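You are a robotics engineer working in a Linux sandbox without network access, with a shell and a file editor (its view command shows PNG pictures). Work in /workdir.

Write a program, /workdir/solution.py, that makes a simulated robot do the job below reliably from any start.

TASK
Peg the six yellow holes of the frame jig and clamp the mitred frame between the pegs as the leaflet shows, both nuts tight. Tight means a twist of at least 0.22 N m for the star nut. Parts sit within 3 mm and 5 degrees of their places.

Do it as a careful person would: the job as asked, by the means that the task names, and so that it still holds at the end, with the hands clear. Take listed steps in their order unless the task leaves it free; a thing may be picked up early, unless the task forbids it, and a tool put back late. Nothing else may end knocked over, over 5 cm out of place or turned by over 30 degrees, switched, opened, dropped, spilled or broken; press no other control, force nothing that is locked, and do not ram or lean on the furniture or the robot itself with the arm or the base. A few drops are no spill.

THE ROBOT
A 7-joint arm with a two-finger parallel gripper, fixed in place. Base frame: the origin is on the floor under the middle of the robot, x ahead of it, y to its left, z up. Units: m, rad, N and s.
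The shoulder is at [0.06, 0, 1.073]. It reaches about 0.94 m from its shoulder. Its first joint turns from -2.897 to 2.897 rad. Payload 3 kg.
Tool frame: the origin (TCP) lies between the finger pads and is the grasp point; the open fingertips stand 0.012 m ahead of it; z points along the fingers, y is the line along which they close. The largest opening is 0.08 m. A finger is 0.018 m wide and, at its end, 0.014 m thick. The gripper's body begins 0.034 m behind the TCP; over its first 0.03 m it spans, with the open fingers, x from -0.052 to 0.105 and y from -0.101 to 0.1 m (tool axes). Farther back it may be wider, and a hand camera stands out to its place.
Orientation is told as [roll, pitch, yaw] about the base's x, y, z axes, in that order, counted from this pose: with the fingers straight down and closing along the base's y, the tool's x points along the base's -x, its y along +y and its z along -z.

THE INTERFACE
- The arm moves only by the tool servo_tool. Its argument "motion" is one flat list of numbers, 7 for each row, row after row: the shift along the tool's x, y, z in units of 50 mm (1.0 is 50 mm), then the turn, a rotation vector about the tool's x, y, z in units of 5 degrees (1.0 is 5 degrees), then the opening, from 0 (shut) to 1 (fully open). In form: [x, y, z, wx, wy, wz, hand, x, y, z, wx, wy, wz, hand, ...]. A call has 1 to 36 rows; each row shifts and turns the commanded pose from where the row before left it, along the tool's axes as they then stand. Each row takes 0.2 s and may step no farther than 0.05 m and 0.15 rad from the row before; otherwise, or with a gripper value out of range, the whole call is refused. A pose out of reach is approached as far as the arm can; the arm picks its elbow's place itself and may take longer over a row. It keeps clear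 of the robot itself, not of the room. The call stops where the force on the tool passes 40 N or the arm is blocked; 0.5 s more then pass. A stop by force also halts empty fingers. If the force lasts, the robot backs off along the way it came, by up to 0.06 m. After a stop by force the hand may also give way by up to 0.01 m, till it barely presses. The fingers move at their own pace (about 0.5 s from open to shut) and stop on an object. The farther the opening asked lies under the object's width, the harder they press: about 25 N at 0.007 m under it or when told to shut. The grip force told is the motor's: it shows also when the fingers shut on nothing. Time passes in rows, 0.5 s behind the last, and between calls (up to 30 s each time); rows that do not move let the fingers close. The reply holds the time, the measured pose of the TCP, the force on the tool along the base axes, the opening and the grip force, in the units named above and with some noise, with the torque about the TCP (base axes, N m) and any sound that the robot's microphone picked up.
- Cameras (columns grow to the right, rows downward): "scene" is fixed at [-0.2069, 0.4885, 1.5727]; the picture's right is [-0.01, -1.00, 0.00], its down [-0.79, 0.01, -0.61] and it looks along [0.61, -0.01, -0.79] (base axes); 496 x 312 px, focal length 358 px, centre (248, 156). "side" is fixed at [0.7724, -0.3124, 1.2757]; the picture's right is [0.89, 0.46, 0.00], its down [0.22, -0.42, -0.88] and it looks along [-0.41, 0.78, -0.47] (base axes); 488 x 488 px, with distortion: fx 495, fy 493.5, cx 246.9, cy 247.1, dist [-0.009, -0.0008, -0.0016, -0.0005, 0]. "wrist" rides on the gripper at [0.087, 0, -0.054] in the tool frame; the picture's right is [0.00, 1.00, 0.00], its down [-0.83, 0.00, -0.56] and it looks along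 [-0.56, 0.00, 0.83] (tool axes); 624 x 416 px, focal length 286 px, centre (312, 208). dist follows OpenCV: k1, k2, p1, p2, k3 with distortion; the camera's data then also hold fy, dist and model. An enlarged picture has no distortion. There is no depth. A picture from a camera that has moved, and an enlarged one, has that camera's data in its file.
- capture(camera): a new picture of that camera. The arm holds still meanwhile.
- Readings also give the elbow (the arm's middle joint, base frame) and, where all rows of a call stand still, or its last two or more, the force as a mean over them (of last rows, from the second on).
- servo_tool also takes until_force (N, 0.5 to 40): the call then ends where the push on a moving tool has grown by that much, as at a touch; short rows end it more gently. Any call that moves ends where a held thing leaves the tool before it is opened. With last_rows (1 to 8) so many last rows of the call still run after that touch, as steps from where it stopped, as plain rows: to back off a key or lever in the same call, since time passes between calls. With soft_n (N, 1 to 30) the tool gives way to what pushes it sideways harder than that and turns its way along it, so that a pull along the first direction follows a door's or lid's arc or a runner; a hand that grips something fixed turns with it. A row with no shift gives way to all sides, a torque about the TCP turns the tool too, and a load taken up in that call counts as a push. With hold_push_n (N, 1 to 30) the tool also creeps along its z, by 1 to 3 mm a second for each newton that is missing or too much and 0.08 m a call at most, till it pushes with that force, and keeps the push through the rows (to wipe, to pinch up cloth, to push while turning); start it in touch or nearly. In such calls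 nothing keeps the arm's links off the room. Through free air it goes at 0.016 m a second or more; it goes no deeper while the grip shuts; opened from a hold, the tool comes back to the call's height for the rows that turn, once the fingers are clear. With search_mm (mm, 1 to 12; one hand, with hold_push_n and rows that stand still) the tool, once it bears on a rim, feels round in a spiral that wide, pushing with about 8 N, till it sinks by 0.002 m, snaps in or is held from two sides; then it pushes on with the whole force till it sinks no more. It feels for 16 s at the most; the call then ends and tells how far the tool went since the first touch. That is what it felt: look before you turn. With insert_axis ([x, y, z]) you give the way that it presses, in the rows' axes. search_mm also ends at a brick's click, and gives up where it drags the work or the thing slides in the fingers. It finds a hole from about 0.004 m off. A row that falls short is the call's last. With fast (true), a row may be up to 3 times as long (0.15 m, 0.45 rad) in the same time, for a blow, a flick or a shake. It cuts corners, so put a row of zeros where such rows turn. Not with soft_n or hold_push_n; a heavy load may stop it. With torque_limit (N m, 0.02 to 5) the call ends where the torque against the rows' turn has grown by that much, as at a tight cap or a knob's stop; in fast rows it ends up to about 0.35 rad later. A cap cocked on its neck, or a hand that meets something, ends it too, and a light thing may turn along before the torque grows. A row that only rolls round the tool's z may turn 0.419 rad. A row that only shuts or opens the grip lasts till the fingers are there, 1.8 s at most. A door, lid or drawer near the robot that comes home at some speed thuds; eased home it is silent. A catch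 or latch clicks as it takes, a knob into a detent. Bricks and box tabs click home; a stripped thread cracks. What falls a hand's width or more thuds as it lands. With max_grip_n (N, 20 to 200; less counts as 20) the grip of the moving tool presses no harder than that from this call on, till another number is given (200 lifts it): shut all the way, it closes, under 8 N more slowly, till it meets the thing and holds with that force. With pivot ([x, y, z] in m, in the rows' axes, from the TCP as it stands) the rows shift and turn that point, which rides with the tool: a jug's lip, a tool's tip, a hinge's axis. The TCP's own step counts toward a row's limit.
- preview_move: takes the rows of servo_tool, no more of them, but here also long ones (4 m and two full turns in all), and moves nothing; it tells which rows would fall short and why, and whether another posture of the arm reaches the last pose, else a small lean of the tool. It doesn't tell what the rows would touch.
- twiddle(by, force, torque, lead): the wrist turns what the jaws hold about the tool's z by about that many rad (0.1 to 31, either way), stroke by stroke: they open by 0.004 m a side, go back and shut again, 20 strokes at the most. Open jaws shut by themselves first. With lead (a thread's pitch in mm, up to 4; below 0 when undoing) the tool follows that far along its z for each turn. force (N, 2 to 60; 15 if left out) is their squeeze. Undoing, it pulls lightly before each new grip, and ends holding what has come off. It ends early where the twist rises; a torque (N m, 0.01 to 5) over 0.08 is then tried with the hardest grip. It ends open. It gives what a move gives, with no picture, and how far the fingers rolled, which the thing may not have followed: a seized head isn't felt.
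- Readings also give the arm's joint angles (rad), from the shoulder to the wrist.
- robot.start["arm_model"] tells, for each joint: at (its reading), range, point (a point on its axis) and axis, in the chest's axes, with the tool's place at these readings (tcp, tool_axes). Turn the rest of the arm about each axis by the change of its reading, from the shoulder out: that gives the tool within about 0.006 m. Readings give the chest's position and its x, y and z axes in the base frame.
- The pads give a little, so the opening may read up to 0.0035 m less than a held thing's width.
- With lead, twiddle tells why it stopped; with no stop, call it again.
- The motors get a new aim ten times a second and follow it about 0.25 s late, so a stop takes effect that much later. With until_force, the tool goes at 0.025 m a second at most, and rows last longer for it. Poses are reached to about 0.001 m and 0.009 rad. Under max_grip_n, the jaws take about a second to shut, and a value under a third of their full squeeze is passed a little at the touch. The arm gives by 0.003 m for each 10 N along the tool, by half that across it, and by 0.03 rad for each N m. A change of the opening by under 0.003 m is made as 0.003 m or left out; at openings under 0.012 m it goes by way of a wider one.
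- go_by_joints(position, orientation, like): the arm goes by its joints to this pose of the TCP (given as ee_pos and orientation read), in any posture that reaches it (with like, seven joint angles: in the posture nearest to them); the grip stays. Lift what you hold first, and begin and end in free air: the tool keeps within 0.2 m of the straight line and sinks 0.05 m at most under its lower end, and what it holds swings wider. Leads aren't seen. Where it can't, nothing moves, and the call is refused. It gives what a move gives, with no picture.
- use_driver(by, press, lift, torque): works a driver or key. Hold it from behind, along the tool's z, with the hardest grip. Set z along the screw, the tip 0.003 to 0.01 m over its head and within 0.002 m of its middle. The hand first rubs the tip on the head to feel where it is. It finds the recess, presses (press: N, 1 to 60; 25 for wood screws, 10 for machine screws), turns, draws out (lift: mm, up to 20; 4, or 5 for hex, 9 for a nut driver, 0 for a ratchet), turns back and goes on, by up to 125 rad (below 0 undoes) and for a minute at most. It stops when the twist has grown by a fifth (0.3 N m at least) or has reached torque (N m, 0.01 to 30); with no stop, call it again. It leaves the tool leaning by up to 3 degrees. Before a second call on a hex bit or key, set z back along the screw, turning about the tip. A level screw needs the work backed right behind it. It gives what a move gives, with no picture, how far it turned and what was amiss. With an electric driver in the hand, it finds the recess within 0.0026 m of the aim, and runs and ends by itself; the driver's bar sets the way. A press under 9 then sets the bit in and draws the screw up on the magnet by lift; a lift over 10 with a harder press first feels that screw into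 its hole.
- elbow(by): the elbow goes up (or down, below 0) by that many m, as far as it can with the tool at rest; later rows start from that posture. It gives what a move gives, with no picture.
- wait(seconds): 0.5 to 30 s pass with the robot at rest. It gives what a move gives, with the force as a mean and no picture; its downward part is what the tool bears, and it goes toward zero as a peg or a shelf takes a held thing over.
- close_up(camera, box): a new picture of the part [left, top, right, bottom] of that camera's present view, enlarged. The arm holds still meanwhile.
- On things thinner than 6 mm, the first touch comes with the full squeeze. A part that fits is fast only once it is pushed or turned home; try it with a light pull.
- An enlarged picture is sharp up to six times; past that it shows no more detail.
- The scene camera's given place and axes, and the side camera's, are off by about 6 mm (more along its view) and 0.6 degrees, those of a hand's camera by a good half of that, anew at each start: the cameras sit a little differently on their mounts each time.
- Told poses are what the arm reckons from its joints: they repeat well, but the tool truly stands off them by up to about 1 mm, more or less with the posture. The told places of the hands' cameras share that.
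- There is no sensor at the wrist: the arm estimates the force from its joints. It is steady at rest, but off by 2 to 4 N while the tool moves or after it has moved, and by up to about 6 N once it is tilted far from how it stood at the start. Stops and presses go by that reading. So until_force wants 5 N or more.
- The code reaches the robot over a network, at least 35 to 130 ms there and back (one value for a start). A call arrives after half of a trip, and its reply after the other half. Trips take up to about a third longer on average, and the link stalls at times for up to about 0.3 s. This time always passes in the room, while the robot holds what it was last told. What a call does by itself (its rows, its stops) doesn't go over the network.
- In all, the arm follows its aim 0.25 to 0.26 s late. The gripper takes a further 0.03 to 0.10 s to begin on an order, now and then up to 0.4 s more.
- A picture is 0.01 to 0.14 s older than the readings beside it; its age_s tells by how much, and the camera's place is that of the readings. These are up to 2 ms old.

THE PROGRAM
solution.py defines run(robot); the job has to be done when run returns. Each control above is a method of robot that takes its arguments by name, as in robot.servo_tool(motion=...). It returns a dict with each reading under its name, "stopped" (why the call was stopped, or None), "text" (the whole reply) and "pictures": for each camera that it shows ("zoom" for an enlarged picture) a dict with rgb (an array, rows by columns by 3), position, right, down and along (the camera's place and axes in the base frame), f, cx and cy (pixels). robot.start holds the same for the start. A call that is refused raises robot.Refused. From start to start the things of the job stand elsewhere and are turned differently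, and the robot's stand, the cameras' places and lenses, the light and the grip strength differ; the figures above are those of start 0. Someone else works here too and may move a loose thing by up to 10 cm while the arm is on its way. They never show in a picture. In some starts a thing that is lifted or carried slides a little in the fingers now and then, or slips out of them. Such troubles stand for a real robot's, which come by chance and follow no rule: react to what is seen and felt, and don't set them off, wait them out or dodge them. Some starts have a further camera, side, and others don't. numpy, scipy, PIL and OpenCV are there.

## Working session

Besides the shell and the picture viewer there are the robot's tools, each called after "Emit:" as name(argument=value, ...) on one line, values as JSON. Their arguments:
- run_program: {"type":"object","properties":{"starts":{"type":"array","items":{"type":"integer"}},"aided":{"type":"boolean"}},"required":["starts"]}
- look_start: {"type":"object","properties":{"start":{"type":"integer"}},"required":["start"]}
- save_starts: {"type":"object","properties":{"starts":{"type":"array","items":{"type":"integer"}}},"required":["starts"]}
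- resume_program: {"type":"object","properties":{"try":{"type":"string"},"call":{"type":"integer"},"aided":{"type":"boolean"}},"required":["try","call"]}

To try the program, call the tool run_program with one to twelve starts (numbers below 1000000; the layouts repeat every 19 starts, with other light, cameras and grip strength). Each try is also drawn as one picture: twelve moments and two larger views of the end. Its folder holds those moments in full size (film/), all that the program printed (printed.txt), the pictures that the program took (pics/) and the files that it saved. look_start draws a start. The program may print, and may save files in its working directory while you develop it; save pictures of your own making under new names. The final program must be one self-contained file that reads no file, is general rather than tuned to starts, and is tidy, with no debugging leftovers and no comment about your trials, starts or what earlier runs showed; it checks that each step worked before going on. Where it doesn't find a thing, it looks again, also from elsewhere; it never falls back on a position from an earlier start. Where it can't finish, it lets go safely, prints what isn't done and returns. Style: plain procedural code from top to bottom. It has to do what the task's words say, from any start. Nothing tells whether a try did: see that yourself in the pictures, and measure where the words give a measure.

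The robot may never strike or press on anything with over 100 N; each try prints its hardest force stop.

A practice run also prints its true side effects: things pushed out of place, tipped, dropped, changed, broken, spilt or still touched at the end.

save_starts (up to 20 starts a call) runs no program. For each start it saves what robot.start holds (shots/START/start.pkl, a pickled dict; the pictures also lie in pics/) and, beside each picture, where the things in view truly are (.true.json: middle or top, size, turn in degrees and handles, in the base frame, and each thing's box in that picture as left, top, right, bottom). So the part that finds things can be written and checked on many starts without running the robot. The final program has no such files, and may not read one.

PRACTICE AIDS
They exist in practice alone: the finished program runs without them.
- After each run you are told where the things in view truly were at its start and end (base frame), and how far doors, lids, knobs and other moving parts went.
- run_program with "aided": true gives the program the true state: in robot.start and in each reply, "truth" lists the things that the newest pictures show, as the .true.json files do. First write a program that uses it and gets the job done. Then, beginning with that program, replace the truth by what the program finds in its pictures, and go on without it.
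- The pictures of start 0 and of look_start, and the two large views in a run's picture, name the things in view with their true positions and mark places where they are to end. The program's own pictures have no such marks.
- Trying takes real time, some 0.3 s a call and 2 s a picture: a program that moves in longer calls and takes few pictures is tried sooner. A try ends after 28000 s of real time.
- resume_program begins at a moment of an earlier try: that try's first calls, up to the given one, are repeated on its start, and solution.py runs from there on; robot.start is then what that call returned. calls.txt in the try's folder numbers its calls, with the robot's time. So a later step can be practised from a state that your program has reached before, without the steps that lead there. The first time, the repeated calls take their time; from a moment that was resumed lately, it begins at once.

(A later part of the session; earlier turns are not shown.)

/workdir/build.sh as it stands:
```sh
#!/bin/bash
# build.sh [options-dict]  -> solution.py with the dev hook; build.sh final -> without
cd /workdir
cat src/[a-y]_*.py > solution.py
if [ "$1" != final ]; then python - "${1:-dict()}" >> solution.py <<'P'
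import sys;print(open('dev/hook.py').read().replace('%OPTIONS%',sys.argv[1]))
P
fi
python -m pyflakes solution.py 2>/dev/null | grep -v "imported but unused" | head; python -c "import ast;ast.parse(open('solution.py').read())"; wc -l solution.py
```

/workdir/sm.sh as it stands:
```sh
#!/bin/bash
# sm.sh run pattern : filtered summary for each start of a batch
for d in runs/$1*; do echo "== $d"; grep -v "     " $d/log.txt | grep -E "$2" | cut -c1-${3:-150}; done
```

```bash
cd /workdir && ./sm.sh 023 "." 190 | tail -n +22 | grep -v "NEXT peg" | tail -75
```

```text
[116 t198] ROLL ('(-323 -197.5 -30 51.4 91.8 91.8)', '(-323 -197.5 -27.4 10.9 19.5 120.3)') 0.7s
[116 t198] PICK long tube (-325 -199.2 -30.5 51.4 91.8 91.8) grip (-44 7 0 -89.5 -11.2 11.2) 0.03600000000945587
[118 t202] CONFIRM long tube 1 True (1.2 -0.3 0.1 0 0.1 0) 0.84 [0.95 0.71]
[127 t220] LOOK AGAIN
[133 t227] CONFIRM short tube 1 True (0.1 -0.3 0 0 0 -0.1) 0.85 [1. 1.]
[133 t227] REVIEW missing [] 0.2s
[133 t227] NEXT long tube real 273
[133 t227] PICK long tube (-327.7 -201.5 -30.5 0 0 121.6) grip (0 0 7 0 0 0) 0.036000000000000004
[135 t230] CONFIRM long tube 1 True (1.1 0 -0.5 0 0 0) 0.93 [0.98 1.  ]
[141 t239] HOLD long tube (0.2 0 0 0 0 0) fits 4 0.99 1.0 jig (0.4 0.9 0.6 -0.1 0 0.1) part (-0.6 50.4 59.5 -0.5 -0.4 179.6) true [-0.6 -0.3  1.3] tilt 180
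[148 t249] CHECK long tube 1 True (-0.8 1.3 -0.1 0 0 0.5) 0.54 true [-0.8 -0.9 -0.2] tilt 180
[148 t249] NEXT long tube real 297
[148 t249] PICK long tube (-244 33.2 -30.8 0 0 93.1) grip (0 0 12 0 0 0) 0.025
[150 t252] CONFIRM long tube 1 True (1.1 -0.5 0 0 0 -0.3) 0.88 [0.98 1.  ]
[156 t262] HOLD long tube (-0.4 0 0 0 0 0.1) fits 4 0.92 1.0 jig (0 0.1 -0.5 0 0 0) part (-0.1 -52.6 60.9 0.3 0 0) true [-1.6  0.2  0.8] tilt 0
[163 t272] CHECK long tube 0 True (-0.2 -0.1 -0.3 0 0 0) 0.45 true [-0.5 -0.   0.7] tilt 0
[163 t272] NEXT short tube real 321
[163 t272] KNOCK OVER short tube 0.4371166978640756
[163 t272] ROLL ('(-318.8 -204.3 -30 0 0 -58.5)', '(-318.8 -204.3 -27.4 65 -36.4 -50.4)') 0.4s
[163 t272] PICK short tube (-245.1 207.3 -30.5 0 0 -156.7) grip (36 0 9 -22.4 0 -178.6) 0.036000000020385864
[165 t276] CONFIRM short tube 1 False (0 0 0 0 0 0) 0.54 [0.74 0.74]
[171 t286] CONFIRM short tube 3 False (0 0 0 0 0 0) 0.98 [1. 3.]
[171 t286] TROUBLE the short tube is not where it was
[171 t286] LOOK AGAIN
[177 t295] FOUND short tube (-242.4 210.8 -30.2 0 0 -157.6) 1.0 true [-0.9  0.8  0.4] tilt 0
[177 t295] REVIEW missing [] 2.3s
[177 t295] NEXT short tube real 344
[177 t295] PICK short tube (-242.4 210.8 -30.2 0 0 -157.6) grip (20 0 9 10.8 0 179.7) 0.03600000000000001
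[179 t299] CONFIRM short tube 1 True (0.2 -0.4 0.2 0 0 -0.1) 0.88 [0.95 0.93]
[185 t309] HOLD short tube (0.5 0.2 0.5 0 -0.3 0) fits 4 0.96 0.97 jig (0.5 -0.2 -0.1 -0.1 0 -0.1) part (-78 -0.5 60.8 -0.3 -0.4 -90) true [-0.5 -0.6  0.5] tilt 0
[195 t323] CHECK short tube 1 True (0.1 -1.5 0 0 0 1.4) 0.75 true [-1.1  1.2  0.3] tilt 0
[195 t323] NEXT short tube real 380
[195 t323] STROKE short tube (-48.9 -128.4 -30.3 0 0 10.8) (-48.9 -128.4 -6.2 -105.9 -127.9 -16) (-104.1 -159.2 -6.2 -105.9 -127.9 -16)
[197 t332] CONFIRM short tube 1 True (0.3 -0.6 0.1 0 0 -1.3) 0.87 [0.95 1.  ]
[202 t342] LOOK AGAIN
[208 t353] CONFIRM nut 1 True (-1 -0.4 0 0 0 2.5) 0.98 [0.98 1.  ]
[208 t353] FOUND short tube (-102.8 -159 -30.3 0 0 11.1) 1.0 true [ 0.1 -0.   0.5] tilt 0
[208 t353] REVIEW missing [] 2.6s
[208 t353] NEXT short tube real 409
[208 t353] PICK short tube (-102.8 -159 -30.3 0 0 11.1) grip (0 0 9 0 0 180) 0.03600000000000001
[210 t362] CONFIRM short tube 1 True (-0.6 1.1 -0.5 0 0 0) 0.89 [0.94 1.  ]
[214 t367] PUT short tube (-275 -100 -30 0 0 90)
[216 t371] HOLD short tube (1.8 0.2 1 0 -0.2 0) fits 4 0.96 0.96 jig (0 0 0 0 0 0) part (-275.2 -97.9 21.3 0.3 -0.3 90) true [-0.4  0.1 -0.1] tilt 0
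[220 t378] NEXT short tube real 434
[220 t378] PICK short tube (-275 -100 -30 0 0 90) grip (20 0 9 10.8 0 179.7) 0.03600000000000001
[222 t379] CONFIRM short tube 1 True (0 1.5 0 0 0 0.4) 0.87 [0.99 0.92]
[228 t388] HOLD short tube (0.2 0.8 0.5 0 -0.2 0.1) fits 4 0.94 0.95 jig (-0.7 0.8 -0.3 -0.1 0 -0.1) part (76.4 -0.6 60.5 0.4 -0.1 90.2) true [ 0.  -0.4  0. ] tilt 0
[238 t402] CHECK short tube 0 True (-0.2 -0.7 -0.2 0 0 0.9) 0.96 true [ 1.5 -0.1  0.5] tilt 0
[238 t402] NEXT bridge real 467
[238 t402] KNOCK OVER bridge 0.04697487880222793
[238 t402] ROLL ('(200 -197 -32 0 0 -90)', '(200 -197 -27 -55.6 55.6 -77)') 0.4s
[238 t402] PICK bridge (161.2 -159.7 -32.6 0 0 0.2) grip (44 0 8.9 -22.4 0 -178.6) 0.03800000000358175
[240 t406] CONFIRM bridge 1 False (0 0 0 0 0 0) 0.0 [0.14 0.97]
[246 t416] CONFIRM bridge 3 True (0 0.1 -0.5 0 0 0) 0.97 [1. 3.]
[256 t441] LOOK AGAIN
[262 t449] CONFIRM bridge 1 True (-0.4 0.1 0 0 0 -0.3) 0.98 [1. 1.]
[262 t449] REVIEW missing [] 0.2s
[262 t449] ROLL ('(200 -197 -29 -69.3 -69.3 69.3)', '(200 -197 -28.9 -14.4 -14.4 89.2)') 0.7s
[262 t449] PICK bridge (206.8 -197.1 -29.2 -69.4 -69.1 69.1) grip (-44 -10 0 89.5 -11.2 -11.2) 0.03200000000442134
[264 t454] CONFIRM bridge 1 True (-0.1 0.5 0.2 0 0 0) 1.0 [1.   0.71]
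[273 t472] LOOK AGAIN
[279 t480] CONFIRM bridge 1 True (-0.4 -0.8 0 0 0 0) 0.97 [1. 1.]
[279 t480] REVIEW missing [] 0.2s
[279 t480] NEXT bridge real 559
[279 t480] PICK bridge (337.7 132.7 -32.5 0 0 177.3) grip (0 0 7 0 0 180) 0.03800000000000001
[281 t483] CONFIRM bridge 1 True (0.4 0.6 -0.1 0 0 0.3) 0.97 [1. 1.]
[287 t493] HOLD bridge (-0.7 0.3 0.2 0 0.3 0.1) fits 1 0.98 0.98 jig (0.5 -0.2 0.4 0 0.2 -0.1) part (-40.2 0.4 76.8 0.4 -0.2 -89.8) true [ 0.1 -0.5  0.9] tilt 0
[293 t510] CHECK bridge 0 True (0 -0.3 -1 0 0 -0.1) 1.0 true [-1.2  0.5 -0.3] tilt 0
[293 t510] NEXT bridge real 607
[293 t510] PICK bridge (203.1 -197.2 -32.5 0 0 89.6) grip (0 0 7 0 0 0) 0.038
[295 t513] CONFIRM bridge 1 True (0.2 -0.2 -0.6 0 0 0.1) 1.0 [1. 1.]
[301 t522] HOLD bridge (-0.1 0.2 0.7 0 -0.2 0) fits 1 0.98 0.98 jig (0.5 -0.4 -1 0.1 0 0.1) part (39.2 0.7 79.7 0.3 -0.1 89.5) true [0.5 1.1 0.5] tilt 180
[306 t528] CHECK bridge 1 True (0.2 -0.5 0.1 0 0 0.1) 1.0 true [0.5 0.2 1.2] tilt 180
[306 t528] NEXT nut real 632
[306 t528] END real 632
```

```bash
cd /workdir && ./build.sh "dict(patience=8)"
```

```text
1736 solution.py
```

Emit:
run_program(starts=[5,7,12,14,16,17,18,19,20,21,22,23], aided=true)

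```text
start 5: the program ran to its end; ended at 708 s after 234 calls; force stops 0; side effects: none; picture: runs/024_start5/film.png
truly, at the start (base frame, m): locating peg middle [0.297, 0.488, 0.772], turned -45.0 degrees; locating peg middle [0.331, 0.522, 0.772], turned -45.0 degrees; locating peg middle [0.365, 0.556, 0.772], turned -45.0 degrees; locating peg middle [0.399, 0.59, 0.772], turned -45.0 degrees; locating peg middle [0.433, 0.624, 0.772], turned -45.0 degrees; locating peg middle [0.467, 0.658, 0.772], turned -45.0 degrees; long mitred tube middle [0.46, 0.742, 0.75], turned 45.0 degrees; long mitred tube middle [0.392, 0.749, 0.75], turned 56.0 degrees; short mitred tube middle [0.263, 0.53, 0.75], turned 49.0 degrees; short mitred tube middle [0.226, 0.582, 0.75], turned 34.0 degrees; clamp bridge middle [0.504, 0.253, 0.748], turned 50.0 degrees; clamp bridge middle [0.79, 0.399, 0.748], turned -52.0 degrees; star nut middle [0.672, 0.318, 0.751], turned -42.0 degrees; star nut middle [0.764, 0.264, 0.751], turned 29.0 degrees; pointed upright middle [0.73, 0.15, 0.752], turned -45.0 degrees; left fixture clamp lever middle [0.818, 0.024, 0.892], turned to 98.0 degrees (shut 0.0, open 98.0)
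truly, at the end (base frame, m): locating peg middle [0.516, 0.361, 0.788], turned -45.0 degrees; locating peg middle [0.587, 0.361, 0.788], turned -44.0 degrees; locating peg middle [0.622, 0.467, 0.788], turned -44.0 degrees; locating peg middle [0.552, 0.537, 0.788], turned -45.0 degrees; locating peg middle [0.481, 0.538, 0.788], turned -44.0 degrees; locating peg middle [0.445, 0.431, 0.788], turned -45.0 degrees; long mitred tube middle [0.57, 0.486, 0.79], turned 135.0 degrees; long mitred tube middle [0.497, 0.412, 0.79], turned -44.0 degrees; short mitred tube middle [0.479, 0.504, 0.79], turned -135.0 degrees; short mitred tube middle [0.589, 0.395, 0.79], turned 45.0 degrees; clamp bridge middle [0.562, 0.421, 0.808], turned 135.0 degrees; clamp bridge middle [0.506, 0.477, 0.808], turned -45.0 degrees; star nut middle [0.506, 0.477, 0.827], turned -92.0 degrees; star nut middle [0.562, 0.421, 0.827], turned -26.0 degrees; leaflet middle [0.813, 0.638, 0.873], turned -45.0 degrees; pointed upright middle [0.73, 0.15, 0.752], turned -45.0 degrees
truly, parts that move: left fixture clamp lever turns from 0 (shut) to 98 (open) degrees: 98 at the start, 98 to 98 on the way, 98 at the end
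Trying again: the nut slipped out of the fingers.
The frame is clamped in the jig and both nuts are tight.

start 7: the program ran to its end; ended at 773 s after 273 calls; force stops 0; side effects: none; picture: runs/024_start7/film.png
truly, at the start (base frame, m): locating peg middle [0.226, 0.417, 0.772], turned -45.0 degrees; locating peg middle [0.26, 0.451, 0.772], turned -45.0 degrees; locating peg middle [0.294, 0.485, 0.772], turned -45.0 degrees; locating peg middle [0.328, 0.519, 0.772], turned -45.0 degrees; locating peg middle [0.362, 0.553, 0.772], turned -45.0 degrees; locating peg middle [0.396, 0.587, 0.772], turned -45.0 degrees; long mitred tube middle [0.415, 0.695, 0.75], turned 121.0 degrees; long mitred tube middle [0.54, 0.529, 0.75], turned -81.0 degrees; short mitred tube middle [0.189, 0.474, 0.75], turned 54.0 degrees; short mitred tube middle [0.295, 0.305, 0.75], turned -51.0 degrees; clamp bridge middle [0.557, 0.17, 0.748], turned 12.0 degrees; clamp bridge middle [0.407, 0.203, 0.748], turned -8.0 degrees; star nut middle [0.682, 0.312, 0.751], turned -73.0 degrees; star nut middle [0.734, 0.254, 0.751], turned -59.0 degrees; grill rod middle [0.124, 0.583, 0.76], turned 45.0 degrees; grill rod middle [0.095, 0.612, 0.76], turned 45.0 degrees
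truly, at the end (base frame, m): locating peg middle [0.41, 0.467, 0.788], turned -44.0 degrees; locating peg middle [0.375, 0.36, 0.788], turned -46.0 degrees; locating peg middle [0.445, 0.29, 0.788], turned -40.0 degrees; locating peg middle [0.516, 0.29, 0.788], turned -45.0 degrees; locating peg middle [0.481, 0.467, 0.788], turned -45.0 degrees; locating peg middle [0.552, 0.396, 0.788], turned -46.0 degrees; long mitred tube middle [0.5, 0.416, 0.79], turned 135.0 degrees; long mitred tube middle [0.427, 0.341, 0.79], turned -45.0 degrees; short mitred tube middle [0.519, 0.324, 0.79], turned 45.0 degrees; short mitred tube middle [0.408, 0.433, 0.79], turned 45.0 degrees; clamp bridge middle [0.435, 0.407, 0.808], turned -45.0 degrees; clamp bridge middle [0.491, 0.35, 0.808], turned -45.0 degrees; star nut middle [0.491, 0.35, 0.827], turned -94.0 degrees; star nut middle [0.435, 0.407, 0.827], turned -88.0 degrees; leaflet middle [0.728, 0.618, 0.873], turned -43.0 degrees; pointed upright middle [0.659, 0.08, 0.752], turned -45.0 degrees
truly, parts that move: left fixture clamp lever turns from 0 (shut) to 98 (open) degrees: 98 at the start, 98 to 98 on the way, 98 at the end; left fixture clamp plunger slides from -1 (shut) to 14 (open) mm: 12.1 at the start, 12.1 to 12.1 on the way, 12.1 at the end
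Trying again: the peg slipped out of the fingers.
Trying again: the short tube slipped out of the fingers.
Trying again: the short tube slipped out of the fingers.
The frame is clamped in the jig and both nuts are tight.

start 12: the program ran to its end; ended at 674 s after 243 calls; force stops 0; side effects: grill rod4 was pushed out of place; picture: runs/024_start12/film.png
truly, at the start (base frame, m): locating peg middle [0.191, 0.523, 0.772], turned -45.0 degrees; locating peg middle [0.225, 0.557, 0.772], turned -45.0 degrees; locating peg middle [0.259, 0.591, 0.772], turned -45.0 degrees; locating peg middle [0.293, 0.625, 0.772], turned -45.0 degrees; locating peg middle [0.327, 0.659, 0.772], turned -45.0 degrees; locating peg middle [0.361, 0.693, 0.772], turned -45.0 degrees; long mitred tube middle [0.273, 0.775, 0.75], turned -103.0 degrees; long mitred tube middle [0.428, 0.704, 0.75], turned -52.0 degrees; short mitred tube middle [0.136, 0.616, 0.75], turned 46.0 degrees; short mitred tube middle [0.095, 0.645, 0.75], turned 43.0 degrees; clamp bridge middle [0.563, 0.287, 0.748], turned 37.0 degrees; clamp bridge middle [0.349, 0.297, 0.748], turned -154.0 degrees; star nut middle [0.625, 0.445, 0.751], turned -50.0 degrees; star nut middle [0.629, 0.348, 0.751], turned 152.0 degrees; grill rod middle [0.088, 0.689, 0.76], turned 45.0 degrees; grill rod middle [0.06, 0.718, 0.76], turned 45.0 degrees
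truly, at the end (base frame, m): locating peg middle [0.41, 0.396, 0.788], turned -45.0 degrees; locating peg middle [0.516, 0.502, 0.788], turned -45.0 degrees; locating peg middle [0.339, 0.467, 0.788], turned -46.0 degrees; locating peg middle [0.481, 0.396, 0.788], turned -45.0 degrees; locating peg middle [0.375, 0.573, 0.788], turned -44.0 degrees; locating peg middle [0.446, 0.573, 0.788], turned -45.0 degrees; long mitred tube middle [0.465, 0.522, 0.79], turned 135.0 degrees; long mitred tube middle [0.39, 0.447, 0.79], turned -45.0 degrees; short mitred tube middle [0.482, 0.43, 0.79], turned 45.0 degrees; short mitred tube middle [0.373, 0.54, 0.79], turned -135.0 degrees; clamp bridge middle [0.4, 0.513, 0.808], turned 135.0 degrees; clamp bridge middle [0.456, 0.456, 0.808], turned 135.0 degrees; star nut middle [0.4, 0.513, 0.827], turned -92.0 degrees; star nut middle [0.456, 0.456, 0.827], turned 88.0 degrees; leaflet middle [0.709, 0.691, 0.873], turned -41.0 degrees; grill rod middle [0.088, 0.69, 0.76], turned 45.0 degrees
truly, parts that move: left fixture clamp lever turns from 0 (shut) to 98 (open) degrees: 98 at the start, 98 to 98 on the way, 98 at the end; left fixture clamp plunger slides from -1 (shut) to 14 (open) mm: 12.1 at the start, 12.1 to 12.1 on the way, 12.1 at the end
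Trying again: the long tube is not where it was.
Trying again: the fingers came down on something at the short tube.
The frame is clamped in the jig and both nuts are tight.

start 14: the program ran to its end; ended at 806 s after 284 calls; force stops 0; side effects: none; picture: runs/024_start14/film.png
truly, at the start (base frame, m): locating peg middle [0.405, 0.085, 0.772], turned -90.0 degrees; locating peg middle [0.453, 0.085, 0.772], turned -90.0 degrees; locating peg middle [0.501, 0.085, 0.772], turned -90.0 degrees; locating peg middle [0.549, 0.085, 0.772], turned -90.0 degrees; locating peg middle [0.597, 0.085, 0.772], turned -90.0 degrees; locating peg middle [0.645, 0.085, 0.772], turned -90.0 degrees; long mitred tube middle [0.636, 0.132, 0.75], turned 0.0 degrees; long mitred tube middle [0.597, 0.183, 0.75], turned -4.0 degrees; short mitred tube middle [0.403, -0.003, 0.75], turned -126.0 degrees; short mitred tube middle [0.445, 0.178, 0.75], turned -88.0 degrees; clamp bridge middle [0.454, -0.338, 0.748], turned -10.0 degrees; clamp bridge middle [0.685, -0.288, 0.748], turned 18.0 degrees; star nut middle [0.513, -0.302, 0.751], turned -81.0 degrees; star nut middle [0.603, -0.35, 0.751], turned -112.0 degrees; grill rod middle [0.45, 0.275, 0.76], turned 0.0 degrees; grill rod middle [0.45, 0.315, 0.76], turned 0.0 degrees
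truly, at the end (base frame, m): locating peg middle [0.47, -0.16, 0.788], turned -90.0 degrees; locating peg middle [0.62, -0.16, 0.788], turned -90.0 degrees; locating peg middle [0.62, -0.06, 0.788], turned -89.0 degrees; locating peg middle [0.57, -0.01, 0.788], turned -90.0 degrees; locating peg middle [0.47, -0.06, 0.788], turned -90.0 degrees; locating peg middle [0.52, -0.21, 0.788], turned -90.0 degrees; long mitred tube middle [0.598, -0.108, 0.79], turned 90.0 degrees; long mitred tube middle [0.492, -0.109, 0.79], turned -90.0 degrees; short mitred tube middle [0.546, -0.187, 0.79], turned 0.0 degrees; short mitred tube middle [0.545, -0.032, 0.79], turned -180.0 degrees; clamp bridge middle [0.545, -0.15, 0.808], turned -90.0 degrees; clamp bridge middle [0.545, -0.07, 0.808], turned 90.0 degrees; star nut middle [0.545, -0.15, 0.827], turned -142.0 degrees; star nut middle [0.545, -0.07, 0.827], turned -131.0 degrees; leaflet middle [0.878, -0.028, 0.873], turned -88.0 degrees; pointed upright middle [0.472, -0.46, 0.752], turned -90.0 degrees
truly, parts that move: left fixture clamp lever turns from 0 (shut) to 98 (open) degrees: 98 at the start, 98 to 98 on the way, 98 at the end
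Trying again: the short tube slipped out of the fingers.
Trying again: the short tube slipped out of the fingers.
The frame is clamped in the jig and both nuts are tight.

start 16: the program ran to its end; ended at 679 s after 232 calls; force stops 0; side effects: none; picture: runs/024_start16/film.png
truly, at the start (base frame, m): locating peg middle [0.156, 0.488, 0.772], turned -45.0 degrees; locating peg middle [0.19, 0.522, 0.772], turned -45.0 degrees; locating peg middle [0.223, 0.556, 0.772], turned -45.0 degrees; locating peg middle [0.257, 0.59, 0.772], turned -45.0 degrees; locating peg middle [0.291, 0.624, 0.772], turned -45.0 degrees; locating peg middle [0.325, 0.658, 0.772], turned -45.0 degrees; long mitred tube middle [0.269, 0.67, 0.75], turned 48.0 degrees; long mitred tube middle [0.23, 0.767, 0.75], turned -133.0 degrees; short mitred tube middle [0.126, 0.54, 0.75], turned 48.0 degrees; short mitred tube middle [0.125, 0.635, 0.75], turned -154.0 degrees; clamp bridge middle [0.302, 0.314, 0.748], turned -117.0 degrees; clamp bridge middle [0.454, 0.207, 0.748], turned -96.0 degrees; star nut middle [0.566, 0.312, 0.751], turned -46.0 degrees; star nut middle [0.654, 0.382, 0.751], turned -124.0 degrees
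truly, at the end (base frame, m): locating peg middle [0.445, 0.361, 0.788], turned -45.0 degrees; locating peg middle [0.304, 0.431, 0.788], turned -46.0 degrees; locating peg middle [0.339, 0.538, 0.788], turned -45.0 degrees; locating peg middle [0.375, 0.361, 0.788], turned -44.0 degrees; locating peg middle [0.41, 0.537, 0.788], turned -44.0 degrees; locating peg middle [0.481, 0.467, 0.788], turned -46.0 degrees; long mitred tube middle [0.356, 0.411, 0.79], turned -45.0 degrees; long mitred tube middle [0.431, 0.485, 0.79], turned 135.0 degrees; short mitred tube middle [0.447, 0.394, 0.79], turned 45.0 degrees; short mitred tube middle [0.338, 0.504, 0.79], turned -135.0 degrees; clamp bridge middle [0.364, 0.477, 0.808], turned -45.0 degrees; clamp bridge middle [0.421, 0.421, 0.808], turned -45.0 degrees; star nut middle [0.421, 0.421, 0.827], turned -93.0 degrees; star nut middle [0.364, 0.477, 0.827], turned -150.0 degrees; leaflet middle [0.55, 0.697, 0.873], turned -41.0 degrees; grill rod middle [0.053, 0.654, 0.76], turned 45.0 degrees
truly, parts that move: left fixture clamp lever turns from 0 (shut) to 98 (open) degrees: 98 at the start, 98 to 98 on the way, 98 at the end
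The frame is clamped in the jig and both nuts are tight.

start 17: the program ran to its end; ended at 706 s after 248 calls; force stops 0; side effects: none; picture: runs/024_start17/film.png
truly, at the start (base frame, m): locating peg middle [0.262, 0.453, 0.772], turned -45.0 degrees; locating peg middle [0.296, 0.486, 0.772], turned -45.0 degrees; locating peg middle [0.33, 0.52, 0.772], turned -45.0 degrees; locating peg middle [0.363, 0.554, 0.772], turned -45.0 degrees; locating peg middle [0.397, 0.588, 0.772], turned -45.0 degrees; locating peg middle [0.431, 0.622, 0.772], turned -45.0 degrees; long mitred tube middle [0.703, 0.432, 0.75], turned 92.0 degrees; long mitred tube middle [0.346, 0.644, 0.75], turned -122.0 degrees; short mitred tube middle [0.6, 0.582, 0.75], turned 124.0 degrees; short mitred tube middle [0.175, 0.536, 0.75], turned 46.0 degrees; clamp bridge middle [0.323, 0.372, 0.748], turned 98.0 degrees; clamp bridge middle [0.576, 0.203, 0.748], turned -164.0 degrees; star nut middle [0.632, 0.26, 0.751], turned 174.0 degrees; star nut middle [0.723, 0.295, 0.751], turned -62.0 degrees
truly, at the end (base frame, m): locating peg middle [0.516, 0.502, 0.788], turned -44.0 degrees; locating peg middle [0.41, 0.396, 0.788], turned -45.0 degrees; locating peg middle [0.481, 0.325, 0.788], turned -45.0 degrees; locating peg middle [0.587, 0.432, 0.788], turned -45.0 degrees; locating peg middle [0.445, 0.502, 0.788], turned -44.0 degrees; locating peg middle [0.552, 0.325, 0.788], turned -44.0 degrees; long mitred tube middle [0.536, 0.451, 0.79], turned 135.0 degrees; long mitred tube middle [0.462, 0.376, 0.79], turned 135.0 degrees; short mitred tube middle [0.443, 0.468, 0.79], turned -135.0 degrees; short mitred tube middle [0.554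, 0.359, 0.79], turned 45.0 degrees; clamp bridge middle [0.526, 0.385, 0.808], turned 135.0 degrees; clamp bridge middle [0.469, 0.442, 0.808], turned 135.0 degrees; star nut middle [0.527, 0.385, 0.827], turned 151.0 degrees; star nut middle [0.47, 0.442, 0.827], turned -91.0 degrees; pointed upright middle [0.695, 0.115, 0.752], turned -45.0 degrees; leaflet middle [0.682, 0.727, 0.873], turned -48.0 degrees
truly, parts that move: left fixture clamp lever turns from 0 (shut) to 98 (open) degrees: 98 at the start, 98 to 98 on the way, 98 at the end; left fixture clamp plunger slides from -1 (shut) to 14 (open) mm: 12.1 at the start, 12.1 to 12.1 on the way, 12.1 at the end
Trying again: the long tube slipped out of the fingers.
The frame is clamped in the jig and both nuts are tight.

start 18: the program ran to its end; ended at 808 s after 323 calls; force stops 0; side effects: none; picture: runs/024_start18/film.png
truly, at the start (base frame, m): locating peg middle [0.505, 0.235, 0.772], turned -90.0 degrees; locating peg middle [0.553, 0.235, 0.772], turned -90.0 degrees; locating peg middle [0.601, 0.235, 0.772], turned -90.0 degrees; locating peg middle [0.649, 0.235, 0.772], turned -90.0 degrees; locating peg middle [0.697, 0.235, 0.772], turned -90.0 degrees; locating peg middle [0.745, 0.235, 0.772], turned -90.0 degrees; long mitred tube middle [0.73, 0.281, 0.75], turned 1.0 degrees; long mitred tube middle [0.731, 0.339, 0.75], turned -11.0 degrees; short mitred tube middle [0.444, 0.301, 0.75], turned 96.0 degrees; short mitred tube middle [0.564, 0.309, 0.75], turned 1.0 degrees; clamp bridge middle [0.512, 0.061, 0.748], turned -21.0 degrees; clamp bridge middle [0.577, -0.212, 0.748], turned -55.0 degrees; star nut middle [0.692, -0.174, 0.751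], turned 73.0 degrees; star nut middle [0.71, -0.26, 0.751], turned 8.0 degrees; grill rod middle [0.55, 0.425, 0.76], turned 0.0 degrees; grill rod middle [0.55, 0.465, 0.76], turned 0.0 degrees
truly, at the end (base frame, m): locating peg middle [0.57, -0.01, 0.788], turned -89.0 degrees; locating peg middle [0.57, 0.09, 0.788], turned -92.0 degrees; locating peg middle [0.72, 0.09, 0.788], turned -90.0 degrees; locating peg middle [0.72, -0.01, 0.788], turned -91.0 degrees; locating peg middle [0.62, -0.06, 0.788], turned -90.0 degrees; locating peg middle [0.67, 0.14, 0.788], turned -89.0 degrees; long mitred tube middle [0.697, 0.041, 0.79], turned -90.0 degrees; long mitred tube middle [0.592, 0.04, 0.79], turned -90.0 degrees; short mitred tube middle [0.644, 0.118, 0.79], turned 180.0 degrees; short mitred tube middle [0.645, -0.036, 0.79], turned 0.0 degrees; clamp bridge middle [0.645, 0.0, 0.808], turned -90.0 degrees; clamp bridge middle [0.645, 0.08, 0.808], turned -90.0 degrees; star nut middle [0.645, 0.08, 0.827], turned 46.0 degrees; star nut middle [0.645, 0.0, 0.827], turned -19.0 degrees; leaflet middle [0.947, 0.121, 0.873], turned -94.0 degrees; pointed upright middle [0.573, -0.31, 0.752], turned -90.0 degrees
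truly, parts that move: left fixture clamp lever turns from 0 (shut) to 98 (open) degrees: 98 at the start, 98 to 98 on the way, 98 at the end
Trying again: the long tube is not in its place.
Trying again: the long tube slipped out of the fingers.
The frame is clamped in the jig and both nuts are tight.

start 19: the program ran to its end; ended at 665 s after 218 calls; force stops 0; side effects: none; picture: runs/024_start19/film.png
truly, at the start (base frame, m): locating peg middle [0.226, 0.488, 0.772], turned -45.0 degrees; locating peg middle [0.26, 0.522, 0.772], turned -45.0 degrees; locating peg middle [0.294, 0.556, 0.772], turned -45.0 degrees; locating peg middle [0.328, 0.59, 0.772], turned -45.0 degrees; locating peg middle [0.362, 0.624, 0.772], turned -45.0 degrees; locating peg middle [0.396, 0.658, 0.772], turned -45.0 degrees; long mitred tube middle [0.461, 0.684, 0.75], turned 133.0 degrees; long mitred tube middle [0.321, 0.763, 0.75], turned 36.0 degrees; short mitred tube middle [0.259, 0.613, 0.75], turned 46.0 degrees; short mitred tube middle [0.165, 0.628, 0.75], turned 51.0 degrees; clamp bridge middle [0.504, 0.244, 0.748], turned -119.0 degrees; clamp bridge middle [0.577, 0.161, 0.748], turned -21.0 degrees; star nut middle [0.633, 0.364, 0.751], turned -34.0 degrees; star nut middle [0.695, 0.306, 0.751], turned -74.0 degrees; grill rod middle [0.124, 0.654, 0.76], turned 45.0 degrees; grill rod middle [0.095, 0.682, 0.76], turned 45.0 degrees
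truly, at the end (base frame, m): locating peg middle [0.552, 0.467, 0.788], turned -45.0 degrees; locating peg middle [0.516, 0.361, 0.788], turned -45.0 degrees; locating peg middle [0.41, 0.538, 0.788], turned -44.0 degrees; locating peg middle [0.375, 0.431, 0.788], turned -45.0 degrees; locating peg middle [0.481, 0.538, 0.788], turned -44.0 degrees; locating peg middle [0.445, 0.361, 0.788], turned -45.0 degrees; long mitred tube middle [0.501, 0.486, 0.79], turned 135.0 degrees; long mitred tube middle [0.426, 0.412, 0.79], turned -45.0 degrees; short mitred tube middle [0.517, 0.394, 0.79], turned 45.0 degrees; short mitred tube middle [0.408, 0.504, 0.79], turned -135.0 degrees; clamp bridge middle [0.435, 0.477, 0.808], turned -45.0 degrees; clamp bridge middle [0.492, 0.42, 0.808], turned -45.0 degrees; star nut middle [0.491, 0.421, 0.827], turned -92.0 degrees; star nut middle [0.435, 0.477, 0.827], turned -90.0 degrees; leaflet middle [0.672, 0.722, 0.873], turned -49.0 degrees; pointed upright middle [0.659, 0.15, 0.752], turned -45.0 degrees
truly, parts that move: left fixture clamp lever turns from 0 (shut) to 98 (open) degrees: 98 at the start, 98 to 98 on the way, 98 at the end; left fixture clamp plunger slides from -1 (shut) to 14 (open) mm: 12.1 at the start, 12.1 to 12.1 on the way, 12.1 at the end
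The frame is clamped in the jig and both nuts are tight.

start 20: the program ran to its end; ended at 704 s after 257 calls; force stops 0; side effects: none; picture: runs/024_start20/film.png
truly, at the start (base frame, m): locating peg middle [0.262, 0.382, 0.772], turned -45.0 degrees; locating peg middle [0.296, 0.416, 0.772], turned -45.0 degrees; locating peg middle [0.33, 0.45, 0.772], turned -45.0 degrees; locating peg middle [0.363, 0.484, 0.772], turned -45.0 degrees; locating peg middle [0.397, 0.518, 0.772], turned -45.0 degrees; locating peg middle [0.431, 0.552, 0.772], turned -45.0 degrees; long mitred tube middle [0.363, 0.566, 0.75], turned 46.0 degrees; long mitred tube middle [0.307, 0.606, 0.75], turned -151.0 degrees; short mitred tube middle [0.231, 0.445, 0.75], turned 52.0 degrees; short mitred tube middle [0.168, 0.475, 0.75], turned -127.0 degrees; clamp bridge middle [0.628, 0.485, 0.748], turned -170.0 degrees; clamp bridge middle [0.452, 0.155, 0.748], turned 30.0 degrees; star nut middle [0.564, 0.177, 0.751], turned -161.0 degrees; star nut middle [0.747, 0.25, 0.751], turned -10.0 degrees; grill rod middle [0.159, 0.548, 0.76], turned 45.0 degrees; grill rod middle [0.131, 0.576, 0.76], turned 45.0 degrees
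truly, at the end (base frame, m): locating peg middle [0.481, 0.254, 0.788], turned -44.0 degrees; locating peg middle [0.552, 0.254, 0.788], turned -45.0 degrees; locating peg middle [0.587, 0.361, 0.788], turned -45.0 degrees; locating peg middle [0.445, 0.432, 0.788], turned -56.0 degrees; locating peg middle [0.516, 0.431, 0.788], turned -31.0 degrees; locating peg middle [0.41, 0.325, 0.788], turned -44.0 degrees; long mitred tube middle [0.537, 0.379, 0.79], turned 135.0 degrees; long mitred tube middle [0.461, 0.306, 0.79], turned -45.0 degrees; short mitred tube middle [0.554, 0.287, 0.79], turned 43.0 degrees; short mitred tube middle [0.443, 0.398, 0.79], turned -135.0 degrees; clamp bridge middle [0.527, 0.314, 0.808], turned 135.0 degrees; clamp bridge middle [0.469, 0.371, 0.808], turned -45.0 degrees; star nut middle [0.527, 0.315, 0.827], turned 163.0 degrees; star nut middle [0.47, 0.371, 0.827], turned -25.0 degrees; leaflet middle [0.752, 0.584, 0.873], turned -44.0 degrees; pointed upright middle [0.695, 0.044, 0.752], turned -45.0 degrees
truly, parts that move: left fixture clamp lever turns from 0 (shut) to 98 (open) degrees: 98 at the start, 98 to 98 on the way, 98 at the end
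Trying again: the short tube would not go into its place.
The frame is clamped in the jig and both nuts are tight.

start 21: the program ran to its end; ended at 695 s after 235 calls; force stops 0; side effects: none; picture: runs/024_start21/film.png
truly, at the start (base frame, m): locating peg middle [0.262, 0.523, 0.772], turned -45.0 degrees; locating peg middle [0.296, 0.557, 0.772], turned -45.0 degrees; locating peg middle [0.33, 0.591, 0.772], turned -45.0 degrees; locating peg middle [0.363, 0.625, 0.772], turned -45.0 degrees; locating peg middle [0.397, 0.659, 0.772], turned -45.0 degrees; locating peg middle [0.431, 0.693, 0.772], turned -45.0 degrees; long mitred tube middle [0.355, 0.688, 0.75], turned 46.0 degrees; long mitred tube middle [0.298, 0.714, 0.75], turned 30.0 degrees; short mitred tube middle [0.372, 0.358, 0.75], turned 160.0 degrees; short mitred tube middle [0.202, 0.612, 0.75], turned 107.0 degrees; clamp bridge middle [0.69, 0.478, 0.748], turned -42.0 degrees; clamp bridge middle [0.648, 0.566, 0.748], turned 35.0 degrees; star nut middle [0.596, 0.331, 0.751], turned -62.0 degrees; star nut middle [0.664, 0.252, 0.751], turned -58.0 degrees; pointed upright middle [0.695, 0.186, 0.752], turned -45.0 degrees
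truly, at the end (base frame, m): locating peg middle [0.445, 0.573, 0.788], turned -45.0 degrees; locating peg middle [0.587, 0.502, 0.788], turned -46.0 degrees; locating peg middle [0.552, 0.396, 0.788], turned -45.0 degrees; locating peg middle [0.41, 0.466, 0.788], turned -44.0 degrees; locating peg middle [0.516, 0.573, 0.788], turned -45.0 degrees; locating peg middle [0.481, 0.396, 0.788], turned -45.0 degrees; long mitred tube middle [0.536, 0.521, 0.79], turned 135.0 degrees; long mitred tube middle [0.462, 0.447, 0.79], turned -44.0 degrees; short mitred tube middle [0.443, 0.539, 0.79], turned -135.0 degrees; short mitred tube middle [0.554, 0.43, 0.79], turned 45.0 degrees; clamp bridge middle [0.527, 0.456, 0.808], turned -45.0 degrees; clamp bridge middle [0.47, 0.513, 0.808], turned 135.0 degrees; star nut middle [0.527, 0.456, 0.827], turned -86.0 degrees; star nut middle [0.47, 0.513, 0.827], turned -99.0 degrees; leaflet middle [0.714, 0.746, 0.873], turned -52.0 degrees; grill rod middle [0.159, 0.689, 0.76], turned 45.0 degrees
truly, parts that move: left fixture clamp lever turns from 0 (shut) to 98 (open) degrees: 98 at the start, 98 to 98 on the way, 98 at the end
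The frame is clamped in the jig and both nuts are tight.

start 22: the program ran to its end; ended at 720 s after 258 calls; force stops 0; side effects: none; picture: runs/024_start22/film.png
truly, at the start (base frame, m): locating peg middle [0.262, 0.453, 0.772], turned -45.0 degrees; locating peg middle [0.296, 0.486, 0.772], turned -45.0 degrees; locating peg middle [0.33, 0.52, 0.772], turned -45.0 degrees; locating peg middle [0.363, 0.554, 0.772], turned -45.0 degrees; locating peg middle [0.397, 0.588, 0.772], turned -45.0 degrees; locating peg middle [0.431, 0.622, 0.772], turned -45.0 degrees; long mitred tube middle [0.371, 0.645, 0.75], turned 48.0 degrees; long mitred tube middle [0.241, 0.657, 0.75], turned -134.0 degrees; short mitred tube middle [0.337, 0.355, 0.75], turned -22.0 degrees; short mitred tube middle [0.228, 0.536, 0.75], turned 14.0 degrees; clamp bridge middle [0.685, 0.485, 0.748], turned -135.0 degrees; clamp bridge middle [0.487, 0.224, 0.748], turned 45.0 degrees; star nut middle [0.636, 0.28, 0.751], turned -34.0 degrees; star nut middle [0.749, 0.383, 0.751], turned 46.0 degrees; grill rod middle [0.159, 0.619, 0.76], turned 45.0 degrees; grill rod middle [0.131, 0.647, 0.76], turned 45.0 degrees
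truly, at the end (base frame, m): locating peg middle [0.587, 0.432, 0.788], turned -46.0 degrees; locating peg middle [0.552, 0.325, 0.788], turned -45.0 degrees; locating peg middle [0.445, 0.502, 0.788], turned -45.0 degrees; locating peg middle [0.516, 0.502, 0.788], turned -56.0 degrees; locating peg middle [0.41, 0.396, 0.788], turned -46.0 degrees; locating peg middle [0.481, 0.325, 0.788], turned -44.0 degrees; long mitred tube middle [0.535, 0.45, 0.79], turned 134.0 degrees; long mitred tube middle [0.462, 0.376, 0.79], turned -45.0 degrees; short mitred tube middle [0.444, 0.468, 0.79], turned -135.0 degrees; short mitred tube middle [0.553, 0.359, 0.79], turned 45.0 degrees; clamp bridge middle [0.526, 0.386, 0.808], turned -45.0 degrees; clamp bridge middle [0.47, 0.441, 0.808], turned 135.0 degrees; star nut middle [0.47, 0.442, 0.827], turned -84.0 degrees; star nut middle [0.527, 0.385, 0.827], turned 32.0 degrees; leaflet middle [0.771, 0.631, 0.873], turned -51.0 degrees; pointed upright middle [0.695, 0.115, 0.752], turned -45.0 degrees
truly, parts that move: left fixture clamp lever turns from 0 (shut) to 98 (open) degrees: 98 at the start, 98 to 98 on the way, 98 at the end
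The frame is clamped in the jig and both nuts are tight.

start 23: the program ran to its end; ended at 720 s after 232 calls; force stops 1, the hardest at 40 N; side effects: none; picture: runs/024_start23/film.png
truly, at the start (base frame, m): locating peg middle [0.226, 0.417, 0.772], turned -45.0 degrees; locating peg middle [0.26, 0.451, 0.772], turned -45.0 degrees; locating peg middle [0.294, 0.485, 0.772], turned -45.0 degrees; locating peg middle [0.328, 0.519, 0.772], turned -45.0 degrees; locating peg middle [0.362, 0.553, 0.772], turned -45.0 degrees; locating peg middle [0.396, 0.587, 0.772], turned -45.0 degrees; long mitred tube middle [0.563, 0.541, 0.75], turned 135.0 degrees; long mitred tube middle [0.269, 0.618, 0.75], turned -122.0 degrees; short mitred tube middle [0.297, 0.321, 0.75], turned -81.0 degrees; short mitred tube middle [0.185, 0.517, 0.75], turned 140.0 degrees; clamp bridge middle [0.584, 0.147, 0.748], turned 14.0 degrees; clamp bridge middle [0.496, 0.188, 0.748], turned -44.0 degrees; star nut middle [0.636, 0.406, 0.751], turned 47.0 degrees; star nut middle [0.648, 0.281, 0.751], turned -17.0 degrees; pointed upright middle [0.659, 0.08, 0.752], turned -45.0 degrees; left fixture clamp lever middle [0.747, -0.047, 0.892], turned to 98.0 degrees (shut 0.0, open 98.0)
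truly, at the end (base frame, m): locating peg middle [0.375, 0.36, 0.788], turned -43.0 degrees; locating peg middle [0.481, 0.467, 0.788], turned -45.0 degrees; locating peg middle [0.41, 0.467, 0.788], turned -46.0 degrees; locating peg middle [0.552, 0.396, 0.788], turned -45.0 degrees; locating peg middle [0.516, 0.29, 0.788], turned -45.0 degrees; locating peg middle [0.445, 0.29, 0.788], turned -45.0 degrees; long mitred tube middle [0.499, 0.417, 0.79], turned 135.0 degrees; long mitred tube middle [0.426, 0.341, 0.79], turned -45.0 degrees; short mitred tube middle [0.408, 0.433, 0.79], turned -134.0 degrees; short mitred tube middle [0.519, 0.325, 0.79], turned 45.0 degrees; clamp bridge middle [0.434, 0.407, 0.808], turned 135.0 degrees; clamp bridge middle [0.491, 0.35, 0.808], turned -45.0 degrees; star nut middle [0.491, 0.35, 0.827], turned 23.0 degrees; star nut middle [0.435, 0.407, 0.827], turned -99.0 degrees; leaflet middle [0.738, 0.575, 0.873], turned -48.0 degrees; pointed upright middle [0.659, 0.08, 0.752], turned -45.0 degrees
truly, parts that move: left fixture clamp lever turns from 0 (shut) to 98 (open) degrees: 98 at the start, 98 to 98 on the way, 98 at the end; left fixture clamp plunger slides from -1 (shut) to 14 (open) mm: 12.1 at the start, 12.1 to 12.1 on the way, 12.1 at the end
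The frame is clamped in the jig and both nuts are tight.
```

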